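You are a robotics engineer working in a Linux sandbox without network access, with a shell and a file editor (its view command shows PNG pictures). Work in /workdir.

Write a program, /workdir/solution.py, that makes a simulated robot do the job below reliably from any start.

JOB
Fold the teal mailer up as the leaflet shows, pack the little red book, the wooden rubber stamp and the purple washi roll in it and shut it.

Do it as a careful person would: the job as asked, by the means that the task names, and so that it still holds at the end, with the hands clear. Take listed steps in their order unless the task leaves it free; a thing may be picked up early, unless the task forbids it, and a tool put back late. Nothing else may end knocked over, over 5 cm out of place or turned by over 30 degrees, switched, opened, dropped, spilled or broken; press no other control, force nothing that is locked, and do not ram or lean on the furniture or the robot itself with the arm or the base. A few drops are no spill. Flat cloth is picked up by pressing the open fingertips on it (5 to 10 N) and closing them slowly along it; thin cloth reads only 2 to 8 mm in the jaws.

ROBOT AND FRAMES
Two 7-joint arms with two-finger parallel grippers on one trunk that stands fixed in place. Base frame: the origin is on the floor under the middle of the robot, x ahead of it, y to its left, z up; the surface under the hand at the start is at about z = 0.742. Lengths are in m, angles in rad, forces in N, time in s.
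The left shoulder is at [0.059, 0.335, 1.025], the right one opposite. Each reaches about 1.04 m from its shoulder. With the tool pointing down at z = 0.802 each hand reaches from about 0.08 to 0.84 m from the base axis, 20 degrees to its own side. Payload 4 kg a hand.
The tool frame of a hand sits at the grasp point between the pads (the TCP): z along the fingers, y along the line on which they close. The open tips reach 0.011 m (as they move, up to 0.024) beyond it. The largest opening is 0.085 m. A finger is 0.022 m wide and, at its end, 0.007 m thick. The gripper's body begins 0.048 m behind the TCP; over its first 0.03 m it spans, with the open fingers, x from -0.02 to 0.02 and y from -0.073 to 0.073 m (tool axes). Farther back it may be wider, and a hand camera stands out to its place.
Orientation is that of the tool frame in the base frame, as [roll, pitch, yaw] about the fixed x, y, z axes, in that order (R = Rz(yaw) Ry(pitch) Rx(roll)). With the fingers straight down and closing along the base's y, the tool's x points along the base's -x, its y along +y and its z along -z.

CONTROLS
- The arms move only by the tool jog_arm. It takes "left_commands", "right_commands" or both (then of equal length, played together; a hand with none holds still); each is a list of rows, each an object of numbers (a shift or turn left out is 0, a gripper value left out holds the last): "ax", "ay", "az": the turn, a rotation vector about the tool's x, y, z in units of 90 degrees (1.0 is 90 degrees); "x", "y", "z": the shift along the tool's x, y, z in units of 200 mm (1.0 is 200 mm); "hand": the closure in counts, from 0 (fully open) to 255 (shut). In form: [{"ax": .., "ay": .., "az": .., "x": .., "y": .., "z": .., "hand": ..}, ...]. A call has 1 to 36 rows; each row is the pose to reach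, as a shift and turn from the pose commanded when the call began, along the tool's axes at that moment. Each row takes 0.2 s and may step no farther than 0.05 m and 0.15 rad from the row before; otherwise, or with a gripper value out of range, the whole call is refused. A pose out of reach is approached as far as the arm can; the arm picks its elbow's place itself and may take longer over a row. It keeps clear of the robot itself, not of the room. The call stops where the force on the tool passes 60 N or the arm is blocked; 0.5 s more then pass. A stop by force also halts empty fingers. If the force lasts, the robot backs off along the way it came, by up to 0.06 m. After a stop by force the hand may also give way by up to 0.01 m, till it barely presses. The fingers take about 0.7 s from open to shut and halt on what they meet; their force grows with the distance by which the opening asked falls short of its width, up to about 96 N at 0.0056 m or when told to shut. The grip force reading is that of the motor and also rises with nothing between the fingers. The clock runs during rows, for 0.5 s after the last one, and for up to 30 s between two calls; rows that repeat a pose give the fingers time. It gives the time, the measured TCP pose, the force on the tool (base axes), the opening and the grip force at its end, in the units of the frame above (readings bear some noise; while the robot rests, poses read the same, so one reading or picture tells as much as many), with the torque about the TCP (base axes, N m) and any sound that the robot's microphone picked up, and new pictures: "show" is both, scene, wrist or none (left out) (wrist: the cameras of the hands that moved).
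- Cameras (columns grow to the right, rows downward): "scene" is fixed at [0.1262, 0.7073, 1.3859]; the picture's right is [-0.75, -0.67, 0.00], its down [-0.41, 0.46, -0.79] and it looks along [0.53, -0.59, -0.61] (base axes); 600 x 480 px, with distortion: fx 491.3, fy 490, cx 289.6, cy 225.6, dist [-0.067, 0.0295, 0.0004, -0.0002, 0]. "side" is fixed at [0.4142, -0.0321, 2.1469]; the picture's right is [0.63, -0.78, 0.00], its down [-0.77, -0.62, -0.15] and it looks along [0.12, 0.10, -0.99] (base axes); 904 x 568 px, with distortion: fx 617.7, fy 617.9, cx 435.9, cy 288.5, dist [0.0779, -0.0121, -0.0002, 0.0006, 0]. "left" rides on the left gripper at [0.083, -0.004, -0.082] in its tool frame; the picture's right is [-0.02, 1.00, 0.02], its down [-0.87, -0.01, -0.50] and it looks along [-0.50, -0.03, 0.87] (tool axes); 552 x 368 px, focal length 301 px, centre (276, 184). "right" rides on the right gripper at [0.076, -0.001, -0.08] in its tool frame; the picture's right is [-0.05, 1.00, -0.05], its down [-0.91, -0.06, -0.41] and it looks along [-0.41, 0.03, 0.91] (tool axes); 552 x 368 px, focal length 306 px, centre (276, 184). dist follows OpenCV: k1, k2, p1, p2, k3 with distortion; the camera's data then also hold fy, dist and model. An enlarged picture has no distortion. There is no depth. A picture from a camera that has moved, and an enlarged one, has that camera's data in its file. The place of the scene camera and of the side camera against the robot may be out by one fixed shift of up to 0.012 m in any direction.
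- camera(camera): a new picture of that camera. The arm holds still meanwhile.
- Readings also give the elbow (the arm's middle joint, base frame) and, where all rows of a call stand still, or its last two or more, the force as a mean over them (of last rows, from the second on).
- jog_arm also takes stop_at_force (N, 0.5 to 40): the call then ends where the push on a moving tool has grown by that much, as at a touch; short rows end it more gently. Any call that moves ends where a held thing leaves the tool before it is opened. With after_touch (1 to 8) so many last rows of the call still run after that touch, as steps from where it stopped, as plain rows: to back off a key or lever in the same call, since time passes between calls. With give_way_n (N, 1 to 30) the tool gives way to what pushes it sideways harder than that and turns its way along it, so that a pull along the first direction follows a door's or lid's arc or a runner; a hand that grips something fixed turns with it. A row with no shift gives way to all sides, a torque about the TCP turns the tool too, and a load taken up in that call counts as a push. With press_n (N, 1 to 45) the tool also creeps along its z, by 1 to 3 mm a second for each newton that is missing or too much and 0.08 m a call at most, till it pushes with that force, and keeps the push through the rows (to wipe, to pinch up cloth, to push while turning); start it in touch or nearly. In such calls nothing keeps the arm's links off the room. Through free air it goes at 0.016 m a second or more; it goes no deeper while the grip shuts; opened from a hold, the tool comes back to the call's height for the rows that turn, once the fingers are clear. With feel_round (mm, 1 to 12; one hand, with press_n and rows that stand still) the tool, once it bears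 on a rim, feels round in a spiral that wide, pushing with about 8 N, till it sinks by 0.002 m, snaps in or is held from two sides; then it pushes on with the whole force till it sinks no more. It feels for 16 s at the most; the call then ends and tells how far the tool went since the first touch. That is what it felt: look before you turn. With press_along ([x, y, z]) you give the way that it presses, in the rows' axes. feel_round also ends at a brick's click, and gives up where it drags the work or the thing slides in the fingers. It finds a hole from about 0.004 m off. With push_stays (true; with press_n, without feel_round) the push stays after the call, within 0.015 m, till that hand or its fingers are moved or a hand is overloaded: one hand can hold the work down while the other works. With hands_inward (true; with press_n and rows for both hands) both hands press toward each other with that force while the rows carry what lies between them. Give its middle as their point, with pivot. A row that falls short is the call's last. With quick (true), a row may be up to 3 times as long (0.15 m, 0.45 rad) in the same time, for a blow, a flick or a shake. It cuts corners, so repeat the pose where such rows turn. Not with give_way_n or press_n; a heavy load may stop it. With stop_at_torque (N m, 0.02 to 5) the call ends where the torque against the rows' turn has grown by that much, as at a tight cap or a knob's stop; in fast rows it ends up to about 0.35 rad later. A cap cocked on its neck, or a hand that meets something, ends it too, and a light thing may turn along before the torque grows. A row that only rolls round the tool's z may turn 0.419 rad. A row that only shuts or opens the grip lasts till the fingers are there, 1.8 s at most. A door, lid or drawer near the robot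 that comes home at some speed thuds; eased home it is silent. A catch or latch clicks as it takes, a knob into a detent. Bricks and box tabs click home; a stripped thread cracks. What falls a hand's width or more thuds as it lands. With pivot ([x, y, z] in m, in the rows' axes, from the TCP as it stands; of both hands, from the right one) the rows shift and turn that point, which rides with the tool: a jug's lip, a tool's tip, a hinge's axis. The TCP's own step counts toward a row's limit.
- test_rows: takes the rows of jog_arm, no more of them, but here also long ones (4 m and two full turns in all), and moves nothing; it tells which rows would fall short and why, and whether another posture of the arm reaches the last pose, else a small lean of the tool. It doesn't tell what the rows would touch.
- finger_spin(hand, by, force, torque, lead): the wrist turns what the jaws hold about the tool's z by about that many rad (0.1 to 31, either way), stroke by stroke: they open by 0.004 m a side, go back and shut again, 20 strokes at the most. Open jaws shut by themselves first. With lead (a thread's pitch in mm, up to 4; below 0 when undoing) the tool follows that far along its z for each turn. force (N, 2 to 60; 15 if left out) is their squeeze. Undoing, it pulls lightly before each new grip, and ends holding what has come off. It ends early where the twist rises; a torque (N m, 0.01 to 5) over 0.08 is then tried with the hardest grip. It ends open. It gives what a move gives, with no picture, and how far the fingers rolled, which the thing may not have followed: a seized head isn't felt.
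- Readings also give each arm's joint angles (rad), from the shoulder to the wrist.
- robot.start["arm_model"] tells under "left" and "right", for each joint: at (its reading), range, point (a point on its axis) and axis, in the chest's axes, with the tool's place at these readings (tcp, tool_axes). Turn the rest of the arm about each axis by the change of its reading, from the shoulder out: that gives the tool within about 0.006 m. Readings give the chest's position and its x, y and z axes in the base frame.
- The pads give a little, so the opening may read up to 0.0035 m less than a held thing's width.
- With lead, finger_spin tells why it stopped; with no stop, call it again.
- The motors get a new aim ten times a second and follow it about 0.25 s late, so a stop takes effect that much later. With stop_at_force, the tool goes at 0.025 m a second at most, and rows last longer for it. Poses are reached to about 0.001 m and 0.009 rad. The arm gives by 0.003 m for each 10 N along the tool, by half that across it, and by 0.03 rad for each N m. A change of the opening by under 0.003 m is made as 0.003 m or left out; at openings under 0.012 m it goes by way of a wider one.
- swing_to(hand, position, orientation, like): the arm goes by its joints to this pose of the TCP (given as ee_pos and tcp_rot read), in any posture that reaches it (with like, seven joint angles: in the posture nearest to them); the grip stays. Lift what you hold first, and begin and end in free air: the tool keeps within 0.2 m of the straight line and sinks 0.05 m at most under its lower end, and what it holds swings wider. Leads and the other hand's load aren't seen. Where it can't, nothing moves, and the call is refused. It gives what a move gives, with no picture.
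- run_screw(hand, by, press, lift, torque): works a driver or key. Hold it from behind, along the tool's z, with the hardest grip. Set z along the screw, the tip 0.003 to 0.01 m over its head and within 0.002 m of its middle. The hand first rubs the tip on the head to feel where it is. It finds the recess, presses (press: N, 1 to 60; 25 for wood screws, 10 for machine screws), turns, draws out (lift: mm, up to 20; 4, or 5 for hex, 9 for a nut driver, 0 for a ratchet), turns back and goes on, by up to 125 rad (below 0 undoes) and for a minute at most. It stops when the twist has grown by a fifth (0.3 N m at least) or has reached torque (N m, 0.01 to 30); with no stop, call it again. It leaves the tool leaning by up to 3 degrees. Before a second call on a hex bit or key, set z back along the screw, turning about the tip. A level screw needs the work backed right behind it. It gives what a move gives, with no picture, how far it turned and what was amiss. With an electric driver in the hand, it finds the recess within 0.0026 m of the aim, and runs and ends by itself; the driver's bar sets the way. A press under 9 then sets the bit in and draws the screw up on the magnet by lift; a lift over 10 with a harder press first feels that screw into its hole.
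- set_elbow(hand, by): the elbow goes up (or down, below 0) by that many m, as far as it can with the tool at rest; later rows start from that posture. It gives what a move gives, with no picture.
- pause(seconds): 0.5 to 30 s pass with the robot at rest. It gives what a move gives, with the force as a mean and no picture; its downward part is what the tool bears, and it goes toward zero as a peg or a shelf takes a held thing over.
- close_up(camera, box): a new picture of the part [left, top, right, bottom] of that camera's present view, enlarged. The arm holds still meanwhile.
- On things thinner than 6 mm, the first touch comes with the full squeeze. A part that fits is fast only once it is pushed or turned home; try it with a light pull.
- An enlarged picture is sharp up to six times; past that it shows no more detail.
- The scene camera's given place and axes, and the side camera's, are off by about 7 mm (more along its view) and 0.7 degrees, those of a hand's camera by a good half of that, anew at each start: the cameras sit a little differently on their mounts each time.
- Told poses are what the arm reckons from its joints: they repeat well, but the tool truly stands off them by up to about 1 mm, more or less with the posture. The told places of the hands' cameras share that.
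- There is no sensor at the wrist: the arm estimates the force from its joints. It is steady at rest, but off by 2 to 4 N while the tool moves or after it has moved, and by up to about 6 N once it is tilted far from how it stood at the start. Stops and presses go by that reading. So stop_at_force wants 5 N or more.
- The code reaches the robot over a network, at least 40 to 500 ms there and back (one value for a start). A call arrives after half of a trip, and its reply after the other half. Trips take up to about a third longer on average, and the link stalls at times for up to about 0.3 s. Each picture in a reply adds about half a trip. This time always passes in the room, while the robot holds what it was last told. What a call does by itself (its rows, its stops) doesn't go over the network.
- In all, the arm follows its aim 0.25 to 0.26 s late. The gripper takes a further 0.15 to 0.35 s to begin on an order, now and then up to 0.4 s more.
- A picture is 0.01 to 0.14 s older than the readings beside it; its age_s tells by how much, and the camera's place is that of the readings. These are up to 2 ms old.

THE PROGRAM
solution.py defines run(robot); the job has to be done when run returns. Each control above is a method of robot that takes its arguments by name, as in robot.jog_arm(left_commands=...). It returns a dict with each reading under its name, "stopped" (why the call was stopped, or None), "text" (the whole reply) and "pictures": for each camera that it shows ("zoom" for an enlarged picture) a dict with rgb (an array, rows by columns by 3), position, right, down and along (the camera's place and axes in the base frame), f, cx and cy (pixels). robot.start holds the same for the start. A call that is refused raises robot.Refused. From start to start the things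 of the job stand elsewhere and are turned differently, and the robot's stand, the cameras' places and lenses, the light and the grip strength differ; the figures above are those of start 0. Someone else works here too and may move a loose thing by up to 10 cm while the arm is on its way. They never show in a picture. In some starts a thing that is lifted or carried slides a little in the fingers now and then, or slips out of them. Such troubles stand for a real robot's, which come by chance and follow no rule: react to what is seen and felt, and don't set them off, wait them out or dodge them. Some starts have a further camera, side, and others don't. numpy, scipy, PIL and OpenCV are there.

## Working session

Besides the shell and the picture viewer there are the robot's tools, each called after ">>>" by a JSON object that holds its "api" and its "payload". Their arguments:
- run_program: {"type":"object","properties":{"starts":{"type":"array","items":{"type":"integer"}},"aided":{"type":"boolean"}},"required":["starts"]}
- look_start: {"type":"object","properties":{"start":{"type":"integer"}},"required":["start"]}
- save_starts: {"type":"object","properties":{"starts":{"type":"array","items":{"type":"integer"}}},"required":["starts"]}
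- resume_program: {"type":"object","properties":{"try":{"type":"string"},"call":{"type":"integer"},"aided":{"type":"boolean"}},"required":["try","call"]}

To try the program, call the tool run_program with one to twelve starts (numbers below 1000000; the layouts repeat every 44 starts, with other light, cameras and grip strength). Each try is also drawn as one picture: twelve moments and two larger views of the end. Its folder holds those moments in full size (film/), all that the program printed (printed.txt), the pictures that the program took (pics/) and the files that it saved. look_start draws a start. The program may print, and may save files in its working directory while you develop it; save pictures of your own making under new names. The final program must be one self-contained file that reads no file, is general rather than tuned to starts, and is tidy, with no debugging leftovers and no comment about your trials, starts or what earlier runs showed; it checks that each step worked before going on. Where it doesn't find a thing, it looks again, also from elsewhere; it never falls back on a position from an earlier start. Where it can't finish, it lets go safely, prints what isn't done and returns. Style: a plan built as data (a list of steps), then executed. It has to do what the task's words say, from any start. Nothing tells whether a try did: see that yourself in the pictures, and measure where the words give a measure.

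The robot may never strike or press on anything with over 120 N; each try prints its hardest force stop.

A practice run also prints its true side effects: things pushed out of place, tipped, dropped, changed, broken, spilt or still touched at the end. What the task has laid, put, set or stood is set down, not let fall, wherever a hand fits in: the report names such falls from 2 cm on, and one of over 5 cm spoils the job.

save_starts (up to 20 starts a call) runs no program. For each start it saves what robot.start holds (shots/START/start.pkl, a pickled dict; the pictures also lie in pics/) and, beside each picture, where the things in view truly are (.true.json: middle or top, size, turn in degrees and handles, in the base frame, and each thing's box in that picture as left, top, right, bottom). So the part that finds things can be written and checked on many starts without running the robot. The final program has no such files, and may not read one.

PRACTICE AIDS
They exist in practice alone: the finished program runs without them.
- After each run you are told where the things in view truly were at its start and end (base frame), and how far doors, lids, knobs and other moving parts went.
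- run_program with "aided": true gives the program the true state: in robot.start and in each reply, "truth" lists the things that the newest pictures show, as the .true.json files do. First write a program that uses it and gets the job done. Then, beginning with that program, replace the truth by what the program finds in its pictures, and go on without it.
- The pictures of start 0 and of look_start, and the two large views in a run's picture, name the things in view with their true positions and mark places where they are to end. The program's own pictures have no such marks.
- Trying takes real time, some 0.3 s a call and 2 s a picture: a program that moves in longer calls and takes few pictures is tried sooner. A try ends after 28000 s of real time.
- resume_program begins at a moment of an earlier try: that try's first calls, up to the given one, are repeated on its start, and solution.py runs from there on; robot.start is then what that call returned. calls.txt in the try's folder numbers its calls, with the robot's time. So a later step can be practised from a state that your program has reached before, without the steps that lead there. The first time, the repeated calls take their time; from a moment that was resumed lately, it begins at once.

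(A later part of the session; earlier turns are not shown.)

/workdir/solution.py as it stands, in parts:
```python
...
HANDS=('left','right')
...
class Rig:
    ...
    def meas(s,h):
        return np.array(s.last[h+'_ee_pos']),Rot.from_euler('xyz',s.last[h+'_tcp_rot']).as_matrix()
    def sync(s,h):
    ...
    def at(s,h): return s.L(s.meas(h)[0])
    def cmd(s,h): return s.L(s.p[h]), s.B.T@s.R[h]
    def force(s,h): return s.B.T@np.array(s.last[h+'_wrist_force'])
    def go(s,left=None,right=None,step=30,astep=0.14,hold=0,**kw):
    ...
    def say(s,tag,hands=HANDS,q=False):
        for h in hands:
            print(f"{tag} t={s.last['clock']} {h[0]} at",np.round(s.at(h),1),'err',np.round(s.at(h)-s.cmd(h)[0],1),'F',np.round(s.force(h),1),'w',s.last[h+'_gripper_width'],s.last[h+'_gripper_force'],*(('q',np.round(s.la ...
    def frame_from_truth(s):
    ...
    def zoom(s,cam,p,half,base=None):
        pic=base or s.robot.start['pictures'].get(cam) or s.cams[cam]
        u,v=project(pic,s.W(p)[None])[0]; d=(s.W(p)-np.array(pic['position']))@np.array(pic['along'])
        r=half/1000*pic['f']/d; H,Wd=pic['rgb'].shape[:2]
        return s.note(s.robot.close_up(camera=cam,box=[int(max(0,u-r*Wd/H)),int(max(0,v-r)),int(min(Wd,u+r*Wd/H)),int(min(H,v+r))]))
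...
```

```bash
cd /workdir
mkdir -p src; cat > src/a_core.py <<'E'
"""Fold a roll-end mailer, pack three things in it and shut it.

Lengths are in mm and angles in degrees, except where the robot is spoken to. The work is laid out in
the mailer's frame: origin on the table under the middle of its floor, x to the lid, y to the left, z up.
"""
from collections import namedtuple

import cv2
import numpy as np
from scipy.optimize import least_squares
from scipy.spatial.transform import Rotation

X, Y, Z = np.eye(3)
SIDE = {"left": 1, "right": -1}
OTHER = {"left": "right", "right": "left"}


class Failed(Exception):
    """A step did not do what it should."""


def sin(angle):
    return np.sin(np.radians(angle))


def cos(angle):
    return np.cos(np.radians(angle))


def bearing(vector):
    return np.degrees(np.arctan2(vector[1], vector[0]))


def wrap(angle, period=360):
    return (angle + period / 2) % period - period / 2


def turn(axis, angle=1.0):
    """The rotation about an axis by its length times the angle."""
    return Rotation.from_rotvec(np.radians(np.asarray(axis, float) * angle)).as_matrix()


def spread(first, last, step):
    """Even steps from first to last, both included."""
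    return np.linspace(first, last, int(np.ceil(abs(last - first) / step)) + 1)


# ---------------------------------------------------------------- the mailer

CARD = 3.0
Panel = namedtuple("Panel", "parent hinge out outline")


def cut_blank():
    """The panels as they lie flat: parent, a point of the crease, the way out from it, the outline."""
    def panel(parent, hinge, out, outline, flip=(1, 1)):
        return Panel(parent, np.append(np.multiply(hinge, flip), CARD / 2),
                     np.append(np.multiply(out, flip), 0.0), np.multiply(outline, flip).astype(float))

    def mirrored(half, flip):
        return half + [tuple(np.multiply(corner, flip)) for corner in reversed(half)]

    ear = [(63, 95), (131, 95), (128, 126), (114.5, 149.5), (66.5, 149.5), (63, 146)]
    inner = [(56.3, 177.9), (53.2, 249.5), (43, 249.5), (41, 252.5), (23, 252.5), (21, 249.5)]
    wing = [(135, 87), (137, 100), (143, 113), (152, 125), (165, 138), (182, 151), (218, 151), (240, 87)]
    front = [(-59, 95), (-132, 95), (-132, 12), (-123.5, 8.5), (-120, 2)]
    flap = [(246.7, 83), (293, 83), (303, 80), (310, 73), (313, 63)]
    panels = {
        "floor": panel(None, (0, 0), (1, 0), mirrored([(-59, 98.2), (59, 98.2)], (1, -1))),
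        "front": panel("floor", (-59, 0), (-1, 0), mirrored(front, (1, -1))),
        "back": panel("floor", (59, 0), (1, 0), mirrored([(59, 95), (132, 95)], (1, -1))),
        "lid": panel("back", (132, 0), (1, 0), mirrored([(132, 87), (246.7, 87)], (1, -1))),
        "flap": panel("lid", (246.7, 0), (1, 0), mirrored(flap, (1, -1))),
    }
    for side, s in SIDE.items():
        panels[side + " front ear"] = panel("front", (59, 95), (0, 1), ear, (-1, s))
        panels[side + " back ear"] = panel("back", (59, 95), (0, 1), ear, (1, s))
        panels[side + " outer"] = panel("floor", (0, 98.2), (0, 1), mirrored([(60.5, 98.2), (60.5, 171.3)], (-1, 1)), (1, s))
        panels[side + " top"] = panel(side + " outer", (0, 171.3), (0, 1), mirrored([(56.3, 171.3), (56.3, 177.9)], (-1, 1)), (1, s))
        panels[side + " inner"] = panel(side + " top", (0, 177.9), (0, 1), mirrored(inner, (-1, 1)), (1, s))
        panels[side + " wing"] = panel("lid", (132, 87), (0, 1), wing, (1, s))
    return panels


PANELS = cut_blank()


class Mailer:
    """What is known of the mailer: where it is and how far each crease is bent."""

    def __init__(self, origin=(0, 0, 0), yaw=0.0):
        self.origin = np.array(origin, float)
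        self.yaw = yaw
        self.bend = dict.fromkeys(PANELS, 0.0)

    @property
    def axes(self):
        return turn(Z, self.yaw)

    def to_base(self, points):
        return np.asarray(points, float) @ self.axes.T + self.origin

    def from_base(self, points):
        return (np.asarray(points, float) - self.origin) @ self.axes

    def placements(self):
        """For each panel, the rotation and shift that take it from lying flat to where it is now."""
        placed = {}
        for name, panel in PANELS.items():
            rotation, shift = placed.get(panel.parent, (np.eye(3), np.zeros(3)))
            bent = rotation @ turn(np.cross(panel.out, Z), self.bend[name])
            placed[name] = bent, shift + (rotation - bent) @ panel.hinge
        return placed

    def crease(self, name, at=None):
        """A panel's crease as it stands now, abreast of the point of the flat blank that is given."""
        panel = PANELS[name]
        rotation, shift = self.placements()[panel.parent]
        point = panel.hinge if at is None else np.append(at, CARD / 2)
        point = point - panel.out * ((point - panel.hinge) @ panel.out)
        return Crease(rotation @ point + shift, rotation @ panel.out, rotation @ Z)


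class Crease(namedtuple("Crease", "point out up")):
    """A point on a crease, the way its panel runs when unbent, and the way it bends from there."""

    def along(self, angle):
        return self.out * cos(angle) + self.up * sin(angle)

    def ahead(self, angle):
        return self.along(angle + 90)

    def back_face(self, angle, radius):
        return self.point + radius * self.along(angle) - CARD / 2 * self.ahead(angle)


# ---------------------------------------------------------------- the hands

OPEN = 85.0
TIP, BACKING, HALF_FINGER = 7.0, 12.0, 11.0
Pose = namedtuple("Pose", "tcp rotation width")


def stance(camera, lean=(0, 0)):
    """A hand pointing down with its camera at this bearing, then leaning so far toward x and y."""
    return turn([-lean[1], lean[0], 0]) @ turn(Z, camera) @ np.diag([1.0, -1.0, -1.0])


def stance_angles(hand, rotation):
    """The camera's bearing, within the wrist's range, and the lean of a hand."""
    up = -rotation[:, 2]
    lean = up[:2] / max(np.hypot(*up[:2]), 1e-9) * np.degrees(np.arccos(np.clip(up[2], -1, 1)))
    camera = bearing(turn([lean[1], -lean[0], 0]) @ rotation[:, 0])
    middle = -45 * SIDE[hand]
    return np.array([middle + wrap(camera - middle), *lean])


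def tip_reach(width):
    """How far the fingertips stand beyond the TCP at this opening."""
    return 11 + 57 * (np.sqrt(1 - (max(width, 0) / 114 - 0.0976) ** 2) - 0.7617)


def tips_at(point, rotation, width=0.0):
    """The pose that puts the middle between the fingertips at the point."""
    return Pose(np.asarray(point, float) - rotation[:, 2] * tip_reach(width), rotation, width)


def shut_tips_stand_out(rotation, direction):
    """How far the shut fingertips stand out from their middle in this direction."""
    x, y, z = rotation.T @ direction
    return max(HALF_FINGER * abs(x) + TIP * abs(y), 7 * abs(x) + BACKING * abs(y) - 9 * z)


class Hands:
    """Moves the hands through poses that are given in the mailer's frame."""

    def __init__(self, robot, mailer):
        self.robot, self.mailer = robot, mailer
        self.reading = robot.start
        self.aim = {}
        for hand in SIDE:
            self.aim[hand] = self.read_pose(hand)

    def read_pose(self, hand):
        return Pose(np.array(self.reading[hand + "_ee_pos"]) * 1000,
                    Rotation.from_euler("xyz", self.reading[hand + "_tcp_rot"]).as_matrix(),
                    self.reading[hand + "_gripper_width"] * 1000)

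    def take_aim_from_reading(self, hand):
        self.aim[hand] = self.read_pose(hand)._replace(width=self.aim[hand].width)

    def in_mailer_frame(self, pose):
        return Pose(self.mailer.from_base(pose.tcp), self.mailer.axes.T @ pose.rotation, pose.width)

    def asked(self, hand):
        return self.in_mailer_frame(self.aim[hand])

    def tips(self, hand):
        pose = self.in_mailer_frame(self.read_pose(hand))
        return pose.tcp + pose.rotation[:, 2] * tip_reach(pose.width)

    def width(self, hand):
        return self.read_pose(hand).width

    def force(self, hand):
        return np.array(self.reading[hand + "_wrist_force"]) @ self.mailer.axes

    def shifted(self, hand, by=(0, 0, 0), width=None):
        pose = self.asked(hand)
        return Pose(pose.tcp + by, pose.rotation, pose.width if width is None else width)

    def go(self, hand, *poses, **options):
        return self.go_together({hand: poses}, **options)

    def go_together(self, paths, step=40.0, rest=0, **options):
        """Follow a list of poses with each hand. Tells whether they got to the end."""
        rows = self.cut_into_rows(paths, step)
        rows += rows[-1:] * rest
        for first in range(0, len(rows), 36):
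            chunk = rows[first:first + 36]
            commands = {hand + "_commands": [self.row(hand, poses[hand]) for poses in chunk] for hand in paths}
            self.reading = self.robot.jog_arm(**commands, **options)
            self.aim.update(chunk[-1])
            if self.reading["stopped"] or "approached as far as" in self.reading["text"]:
                for hand in paths:
                    self.take_aim_from_reading(hand)
                return False
        return True

    def cut_into_rows(self, paths, step):
        rows, now = [], {hand: self.aim[hand] for hand in paths}
        for index in range(max(map(len, paths.values()))):
            legs, count = {}, 1
            for hand, poses in paths.items():
                pose = poses[min(index, len(poses) - 1)]
                goal = Pose(self.mailer.to_base(pose.tcp), self.mailer.axes @ pose.rotation, pose.width)
                start, end = (np.array([*p.tcp, *stance_angles(hand, p.rotation), p.width]) for p in (now[hand], goal))
                change = end - start
                count = max(count, np.linalg.norm(change[:3]) / step, np.linalg.norm(change[3:6]) / 8.0)
                legs[hand], now[hand] = (start, change), goal
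            count = int(np.ceil(count - 1e-6))
            while True:
                cut = [{hand: Pose(v[:3], stance(v[3], v[4:6]), v[6]) for hand, (start, change) in legs.items()
                        for v in [start + change * k / count]} for k in range(count + 1)]
                if all(np.trace(a[hand].rotation.T @ b[hand].rotation) > 1 + 2 * np.cos(0.146)
                       for a, b in zip(cut, cut[1:]) for hand in legs):
                    break
                count += 1
            rows += cut[1:]
        return rows

    def row(self, hand, pose):
        aim = self.aim[hand]
        shift = aim.rotation.T @ (pose.tcp - aim.tcp) / 200
        twist = Rotation.from_matrix(aim.rotation.T @ pose.rotation).as_rotvec() / (np.pi / 2)
        closure = np.clip(255 * (1 - pose.width / OPEN), 0, 255)
        return dict(zip(("x", "y", "z", "ax", "ay", "az", "hand"), map(float, (*shift, *twist, closure))))

E
cat > dev/dry.py <<'E'
"""offline reach / clearance check: python3 dev/dry.py [x y yaw] ; uses solution.py's make_job/PLAN"""
import sys, pickle, numpy as np, importlib.util
from scipy.spatial.transform import Rotation as Rot
np.set_printoptions(precision=2,suppress=True,linewidth=170)
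def load(path='/workdir/solution.py'):
    spec=importlib.util.spec_from_file_location('sol',path); S=importlib.util.module_from_spec(spec); spec.loader.exec_module(S); return S
S=load()
def rod(a,t):
    K=np.array([[0,-a[2],a[1]],[a[2],0,-a[0]],[-a[1],a[0],0]]); return np.eye(3)+np.sin(t)*K+(1-np.cos(t))*K@K
class Arm:
    def __init__(s,m,chest):
        s.at=np.array(m['at']); s.lim=np.array(m['range']); s.P=(np.array(m['point'])+chest)*1000; s.A=np.array(m['axis']); s.A/=np.linalg.norm(s.A,axis=1)[:,None]
        s.t=(np.array(m['tcp'])+chest)*1000; s.R=np.array(m['tool_axes']).T; s.q=s.at.copy()
    def fk(s,q):
        R=np.eye(3); t=np.zeros(3); P=[];A=[]
        for i in range(7):
            P.append(R@s.P[i]+t); A.append(R@s.A[i]); Q=rod(s.A[i],q[i]-s.at[i]); t=t+R@(s.P[i]-Q@s.P[i]); R=R@Q
        return R@s.t+t,R@s.R,np.array(P),np.array(A)
    def ik(s,p,R,sd):
        q=s.q
        for it in range(14):
            t,Q,P,A=s.fk(q); e=np.r_[(p-t)/300,Rot.from_matrix(R@Q.T).as_rotvec()]
            J=np.r_[np.cross(A,t-P).T/300,A.T]
            Ji=J.T@np.linalg.inv(J@J.T+1e-4*np.eye(6))
            g=np.zeros(7)
            if it<8:
                g[:3]=np.cross(A[:3],P[3]-P[:3])@np.array([0,0.3*sd,1])/400*0.05
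                g+=0.5*(np.clip(s.lim[:,0]+0.35-q,0,9)-np.clip(q-s.lim[:,1]+0.35,0,9))
            d=Ji@e+(np.eye(7)-Ji@J)@g; q=np.clip(q+d*min(1,0.3/max(abs(d).max(),1e-9)),s.lim[:,0],s.lim[:,1])
        s.q=q; t,Q,s.pts,A=s.fk(q)
        return np.linalg.norm(p-t),np.minimum(q-s.lim[:,0],s.lim[:,1]-q)
def parts(w):
    w=max(w,0); e=S.tip_reach(w); h=w/2; out={}
    def box(n,x,y,z): out[n]=(np.array([np.mean(x),np.mean(y),np.mean(z)]),np.eye(3),np.abs([np.ptp(x),np.ptp(y),np.ptp(z)])/2)
    def bar(n,a,b,hx,ht):
        a=np.array([0,*a]);b=np.array([0,*b]); d=(b-a)/np.linalg.norm(b-a); out[n]=((a+b)/2,np.column_stack([[1,0,0],np.cross(d,[1,0,0]),d]),np.array([hx,ht,np.linalg.norm(b-a)/2+3]))
    for s in (1,-1):
        box(f'pad{s}',(-11,11),(s*h,s*(h+7)),(e-37.5,e)); box(f'backing{s}',(-7,7),(s*(h+7),s*(h+12)),(e-40,e-9))
        box(f'knuckle{s}',(-14,14),(s*(h+3),s*(h+31)),(e-50,e-38))
        f=w/85; bar(f'link{s}',(s*(h+26),e-43),(s*(55+13*np.sin(f*1.7)),-58-25*f),15,6); bar(f'inner{s}',(s*(h+8),e-44),(s*12.7,-76),19,5)
    box('palm',(-15,15),(-30,30),(-90,-50)); box('block',(-52,-30),(-16,16),(-118,-77)); box('camera',(66,100),(-16,16),(-108,-72)); box('module',(38,86),(-45,45),(-156,-128))
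    return out
G=np.array([[a,b,c] for a in (-1,-.5,0,.5,1) for b in (-1,-.5,0,.5,1) for c in (-1,-.66,-.33,0,.33,.66,1) if max(abs(a),abs(b),abs(c))==1])
def cloud(p,R,w):
    out={n:(c+(G*hs)@Q.T)@R.T+p for n,(c,Q,hs) in parts(w).items()}
    a=np.linspace(0,6.28,20); out['body']=np.array([[40*np.cos(t),40*np.sin(t),z] for t in a for z in np.arange(-95,-350,-15)])@R.T+p
    return out
def sdf(pts,p,R,w):
    q=(pts-p)@R; best=(1e9,'')
    for n,(c,Q,hs) in parts(w).items():
        d=np.abs((q-c)@Q)-hs; v=(np.linalg.norm(np.maximum(d,0),axis=1)+np.minimum(d.max(1),0)).min(); best=min(best,(v,n))
    d=np.c_[np.hypot(q[:,0],q[:,1])-41,np.abs(q[:,2]+225)-130]; v=(np.linalg.norm(np.maximum(d,0),axis=1)+np.minimum(d.max(1),0)).min()
    return min(best,(v,'body'))
import cv2
PP={}
for n,pn in S.PANELS.items():
    o=pn.outline; g=np.array([[a,b] for a in np.arange(o[:,0].min(),o[:,0].max(),5) for b in np.arange(o[:,1].min(),o[:,1].max(),5) if cv2.pointPolygonTest(o.astype(np.float32),(a,b),False)>=0])
    e=np.vstack([np.linspace(a,b,int(np.linalg.norm(a-b)/4)+2) for a,b in zip(o,np.roll(o,1,0))]); g=np.vstack([g,e]); PP[n]=np.c_[g,np.full(len(g),1.5)]
class Fake:
    class Refused(Exception): pass
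    def __init__(s,start=0):
        s.start=pickle.load(open(f'/workdir/shots/{start}/start.pkl','rb')); s.t=0; s.job=None
        s.arm={h:Arm(s.start['arm_model'][h],np.array(s.start['chest position'])) for h in S.SIDE}
        s.pose={h:[np.array(s.start[h+'_ee_pos'])*1000,Rot.from_euler('xyz',s.start[h+'_tcp_rot']).as_matrix(),85] for h in S.SIDE}
    def reply(s):
        r={'stopped':None,'text':'','clock':round(s.t,1),'pictures':{}}
        for h,(p,R,w) in s.pose.items():
            r.update({h+'_ee_pos':p/1000,h+'_tcp_rot':Rot.from_matrix(R).as_euler('xyz'),h+'_gripper_width':w/1000,h+'_gripper_force':0,h+'_wrist_force':[0,0,0],h+'_wrist_torque':[0,0,0],h+'_joint angles':s.arm[h].q})
        return r
    def pause(s,seconds): s.t+=seconds; return s.reply()
    def jog_arm(s,left_commands=None,right_commands=None,**kw):
        C={h:c for h,c in (('left',left_commands),('right',right_commands)) if c}; base={h:list(s.pose[h]) for h in C}; M=s.job.mailer
        hh=(1e9,''); tab=(1e9,''); lim=(9,''); short=0; hit={}; pl=M.placements(); pts={n:M.to_base(PP[n]@pl[n][0].T+pl[n][1]) for n in PP}; N=len(next(iter(C.values()))); j6=9
        for i in range(N):
            for h,c in C.items():
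                r=c[i]; p0,R0,_=base[h]; p=p0+R0@np.array([r['x'],r['y'],r['z']])*200; R=R0@Rot.from_rotvec(np.array([r['ax'],r['ay'],r['az']])*np.pi/2).as_matrix()
                assert np.linalg.norm(p-s.pose[h][0])<50.01 and Rot.from_matrix(R.T@s.pose[h][1]).magnitude()<0.1501
                s.pose[h]=[p,R,85*(1-r['hand']/255)]
                e,m=s.arm[h].ik(p,R,S.SIDE[h]); short=max(short,e); lim=min(lim,(round(float(m.min()),2),f'{h[0]}j{m.argmin()+1}')); j6=min(j6,abs(s.arm[h].q[5]))
            for h in C:
                cl=cloud(*s.pose[h])
                for n,c in cl.items():
                    if not n.startswith(('pad','back')): tab=min(tab,(round(c[:,2].min()-M.origin[2]),n))
                allp=np.vstack(list(cl.values())); v,n2=sdf(allp,*s.pose[S.OTHER[h]])
                if v<hh[0]: hh=(round(v),min((sdf(c,*s.pose[S.OTHER[h]])[0],n) for n,c in cl.items())[1]+'/'+n2 if v<30 else '')
                for n,c in pts.items():
                    v,n2=sdf(c,*s.pose[h])
                    if v<6 and (n not in hit or v<hit[n][0]): hit[n]=(round(v-1.5),n2,i)
        s.t+=N*0.2+0.9
        msg=f"  t={s.t:5.1f} {'+'.join(h[0] for h in C)} n={N:2d}"
        if hh[0]<30: msg+=f' HANDS {hh}'
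        if tab[0]<15: msg+=f' TABLE {tab}'
        if lim[0]<0.2 or short>1: msg+=f' LIMIT {lim} short {short:.0f}'
        if j6<0.15: msg+=f' j6={j6:.2f}'
        if hit: msg+=' '+' '.join(f'{n}:{v[0]}({v[1]}@{v[2]})' for n,v in hit.items())
        if len(msg)>20: print(msg)
        return s.reply()
if __name__=='__main__':
    a=[float(v) for v in sys.argv[1:]]; x,y,yaw=(a+[480,200,0][len(a):])[:3]; first,last=(int(a[3]),int(a[4])) if len(a)>3 else (0,99)
    f=Fake(); job=S.DryJob(f); f.job=job; job.mailer.origin=np.array([x,y,742.]); job.mailer.yaw=yaw
    import io,contextlib
    for i,st in enumerate(S.PLAN):
        if i>last: break
        if st.action.__name__ in S.DRY_SKIP: continue
        with contextlib.redirect_stdout(io.StringIO() if i<first else sys.stdout):
            print(i,st.what); st.action(job,*st.arguments)
    print('time',f.t)
E
python3 - <<'E'
import pickle,numpy as np
for i in range(20):
    d=pickle.load(open(f'/workdir/shots/{i}/start.pkl','rb')); print(i,np.round(d['left_joint angles'],1),np.round(d['right_joint angles'],1))
E
```

```text
0 [-0.2  0.5 -0.7  1.5  0.3  1.3  2.6] [-0.5  0.6 -1.3  1.4  0.6  1.5  2.4]
1 [-0.7  0.5 -1.   1.5  0.5  1.3  2.7] [-0.2  0.6 -0.9  1.5  0.4  1.3  2.5]
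2 [ 0.3  0.4  0.9  1.4 -0.3  1.5 -2.6] [ 0.2  0.6 -0.5  1.2  0.2  1.4  2.5]
3 [-0.7  0.4 -1.2  1.5  0.4  1.4  2.6] [ 0.2  0.4 -0.5  1.4  0.2  1.5  2.5]
4 [-0.2  0.5 -0.8  1.4  0.4  1.4  2.6] [-0.1  0.5 -0.7  1.4  0.3  1.4  2.6]
5 [-0.6  0.4 -1.2  1.4  0.4  1.5  2.6] [ 0.3  0.4 -0.4  1.3  0.1  1.5  2.5]
6 [-0.4  0.5 -0.9  1.6  0.4  1.3  2.6] [-0.2  0.6 -0.8  1.5  0.4  1.2  2.5]
7 [-0.   0.3 -0.6  1.5  0.2  1.4  2.6] [-0.6  0.6 -1.3  1.6  0.6  1.4  2.4]
8 [-0.2  0.3 -0.5  1.5  0.2  1.4  2.8] [-0.2  0.6 -0.8  1.5  0.4  1.2  2.5]
9 [-0.2  0.3 -0.5  1.4  0.2  1.5  2.8] [-0.1  0.5 -0.8  1.4  0.4  1.4  2.5]
10 [ 2.1 -0.6  1.4  1.6  0.6  1.6  2.5] [ 0.   0.6 -0.7  1.3  0.4  1.4  2.5]
11 [-0.2  0.5 -0.7  1.5  0.4  1.2  2.5] [-0.2  0.5 -0.7  1.4  0.3  1.4  2.5]
12 [-0.3  0.5 -0.8  1.5  0.3  1.3  2.6] [ 0.1  0.4 -0.6  1.4  0.2  1.4  2.5]
13 [-0.3  0.5 -0.8  1.6  0.4  1.2  2.6] [-0.1  0.6 -0.7  1.4  0.4  1.3  2.5]
14 [ 0.   0.3 -0.6  1.4  0.2  1.5  2.5] [-0.1  0.3 -0.7  1.5  0.2  1.4  2.5]
15 [-0.5  0.4 -1.   1.4  0.4  1.5  2.6] [-0.3  0.5 -0.9  1.5  0.4  1.4  2.5]
16 [-0.3  0.5 -0.9  1.5  0.4  1.3  2.6] [-0.3  0.5 -0.8  1.5  0.4  1.3  2.5]
17 [ 2.4 -0.8  1.4  1.6  0.8  1.7  2.2] [ 0.3  0.4 -0.4  1.4  0.2  1.4  2.5]
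18 [-0.3  0.5 -0.8  1.5  0.3  1.3  2.6] [-0.2  0.6 -0.8  1.5  0.4  1.3  2.5]
19 [-0.3  0.5 -0.8  1.4  0.4  1.4  2.6] [-0.   0.3 -0.7  1.5  0.2  1.4  2.5]
```

```bash
cd /workdir && ls -la . dev src runs
```

```text
.:
total 48
drwxr-xr-x  9 agent agent 4096 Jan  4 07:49 .
drwxr-xr-x 22 root  root  4096 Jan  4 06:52 ..
drwxr-xr-x  2 agent agent 4096 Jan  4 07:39 __pycache__
drwxr-xr-x  2 agent agent 4096 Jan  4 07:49 dev
drwxr-xr-x  2 agent agent 4096 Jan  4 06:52 pics
drwxr-xr-x 15 agent agent 4096 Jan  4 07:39 runs
drwxr-xr-x 22 agent agent 4096 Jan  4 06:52 shots
-rw-r--r--  1 agent agent 7978 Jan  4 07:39 solution.py
drwxr-xr-x  2 agent agent 4096 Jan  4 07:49 src
drwxr-xr-x  3 agent agent 4096 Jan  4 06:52 start0

dev:
total 48
drwxr-xr-x 2 agent agent 4096 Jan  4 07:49 .
drwxr-xr-x 9 agent agent 4096 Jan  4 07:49 ..
-rwxr-xr-x 1 agent agent   94 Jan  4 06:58 b
-rw-r--r-- 1 agent agent 7250 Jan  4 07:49 dry.py
-rw-r--r-- 1 agent agent 1039 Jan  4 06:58 e1.py
-rw-r--r-- 1 agent agent 1933 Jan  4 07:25 e2.py
-rw-r--r-- 1 agent agent 1159 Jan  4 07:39 e3.py
-rw-r--r-- 1 agent agent 6819 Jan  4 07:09 lib.py
-rwxr-xr-x 1 agent agent  734 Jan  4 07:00 mont.py
-rw-r--r-- 1 agent agent 1152 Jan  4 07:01 rect.py

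runs:
total 60
drwxr-xr-x 15 agent agent 4096 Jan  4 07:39 .
drwxr-xr-x  9 agent agent 4096 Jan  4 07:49 ..
drwxr-xr-x  4 agent agent 4096 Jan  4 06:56 002_start10
drwxr-xr-x  4 agent agent 4096 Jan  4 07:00 003_start16
drwxr-xr-x  4 agent agent 4096 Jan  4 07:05 004_start16
drwxr-xr-x  4 agent agent 4096 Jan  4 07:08 005_start16
drwxr-xr-x  4 agent agent 4096 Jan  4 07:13 006_start16
drwxr-xr-x  4 agent agent 4096 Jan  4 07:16 007_start16
drwxr-xr-x  4 agent agent 4096 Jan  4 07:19 008_start16
drwxr-xr-x  4 agent agent 4096 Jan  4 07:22 009_start16
drwxr-xr-x  4 agent agent 4096 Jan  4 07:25 010_start16
drwxr-xr-x  4 agent agent 4096 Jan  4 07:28 011_start16
drwxr-xr-x  4 agent agent 4096 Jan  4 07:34 012_start16
drwxr-xr-x  4 agent agent 4096 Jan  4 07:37 013_start16
drwxr-xr-x  4 agent agent 4096 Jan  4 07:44 014_start16

src:
total 20
drwxr-xr-x 2 agent agent  4096 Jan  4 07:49 .
drwxr-xr-x 9 agent agent  4096 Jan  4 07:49 ..
-rw-r--r-- 1 agent agent 10715 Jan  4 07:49 a_core.py
```

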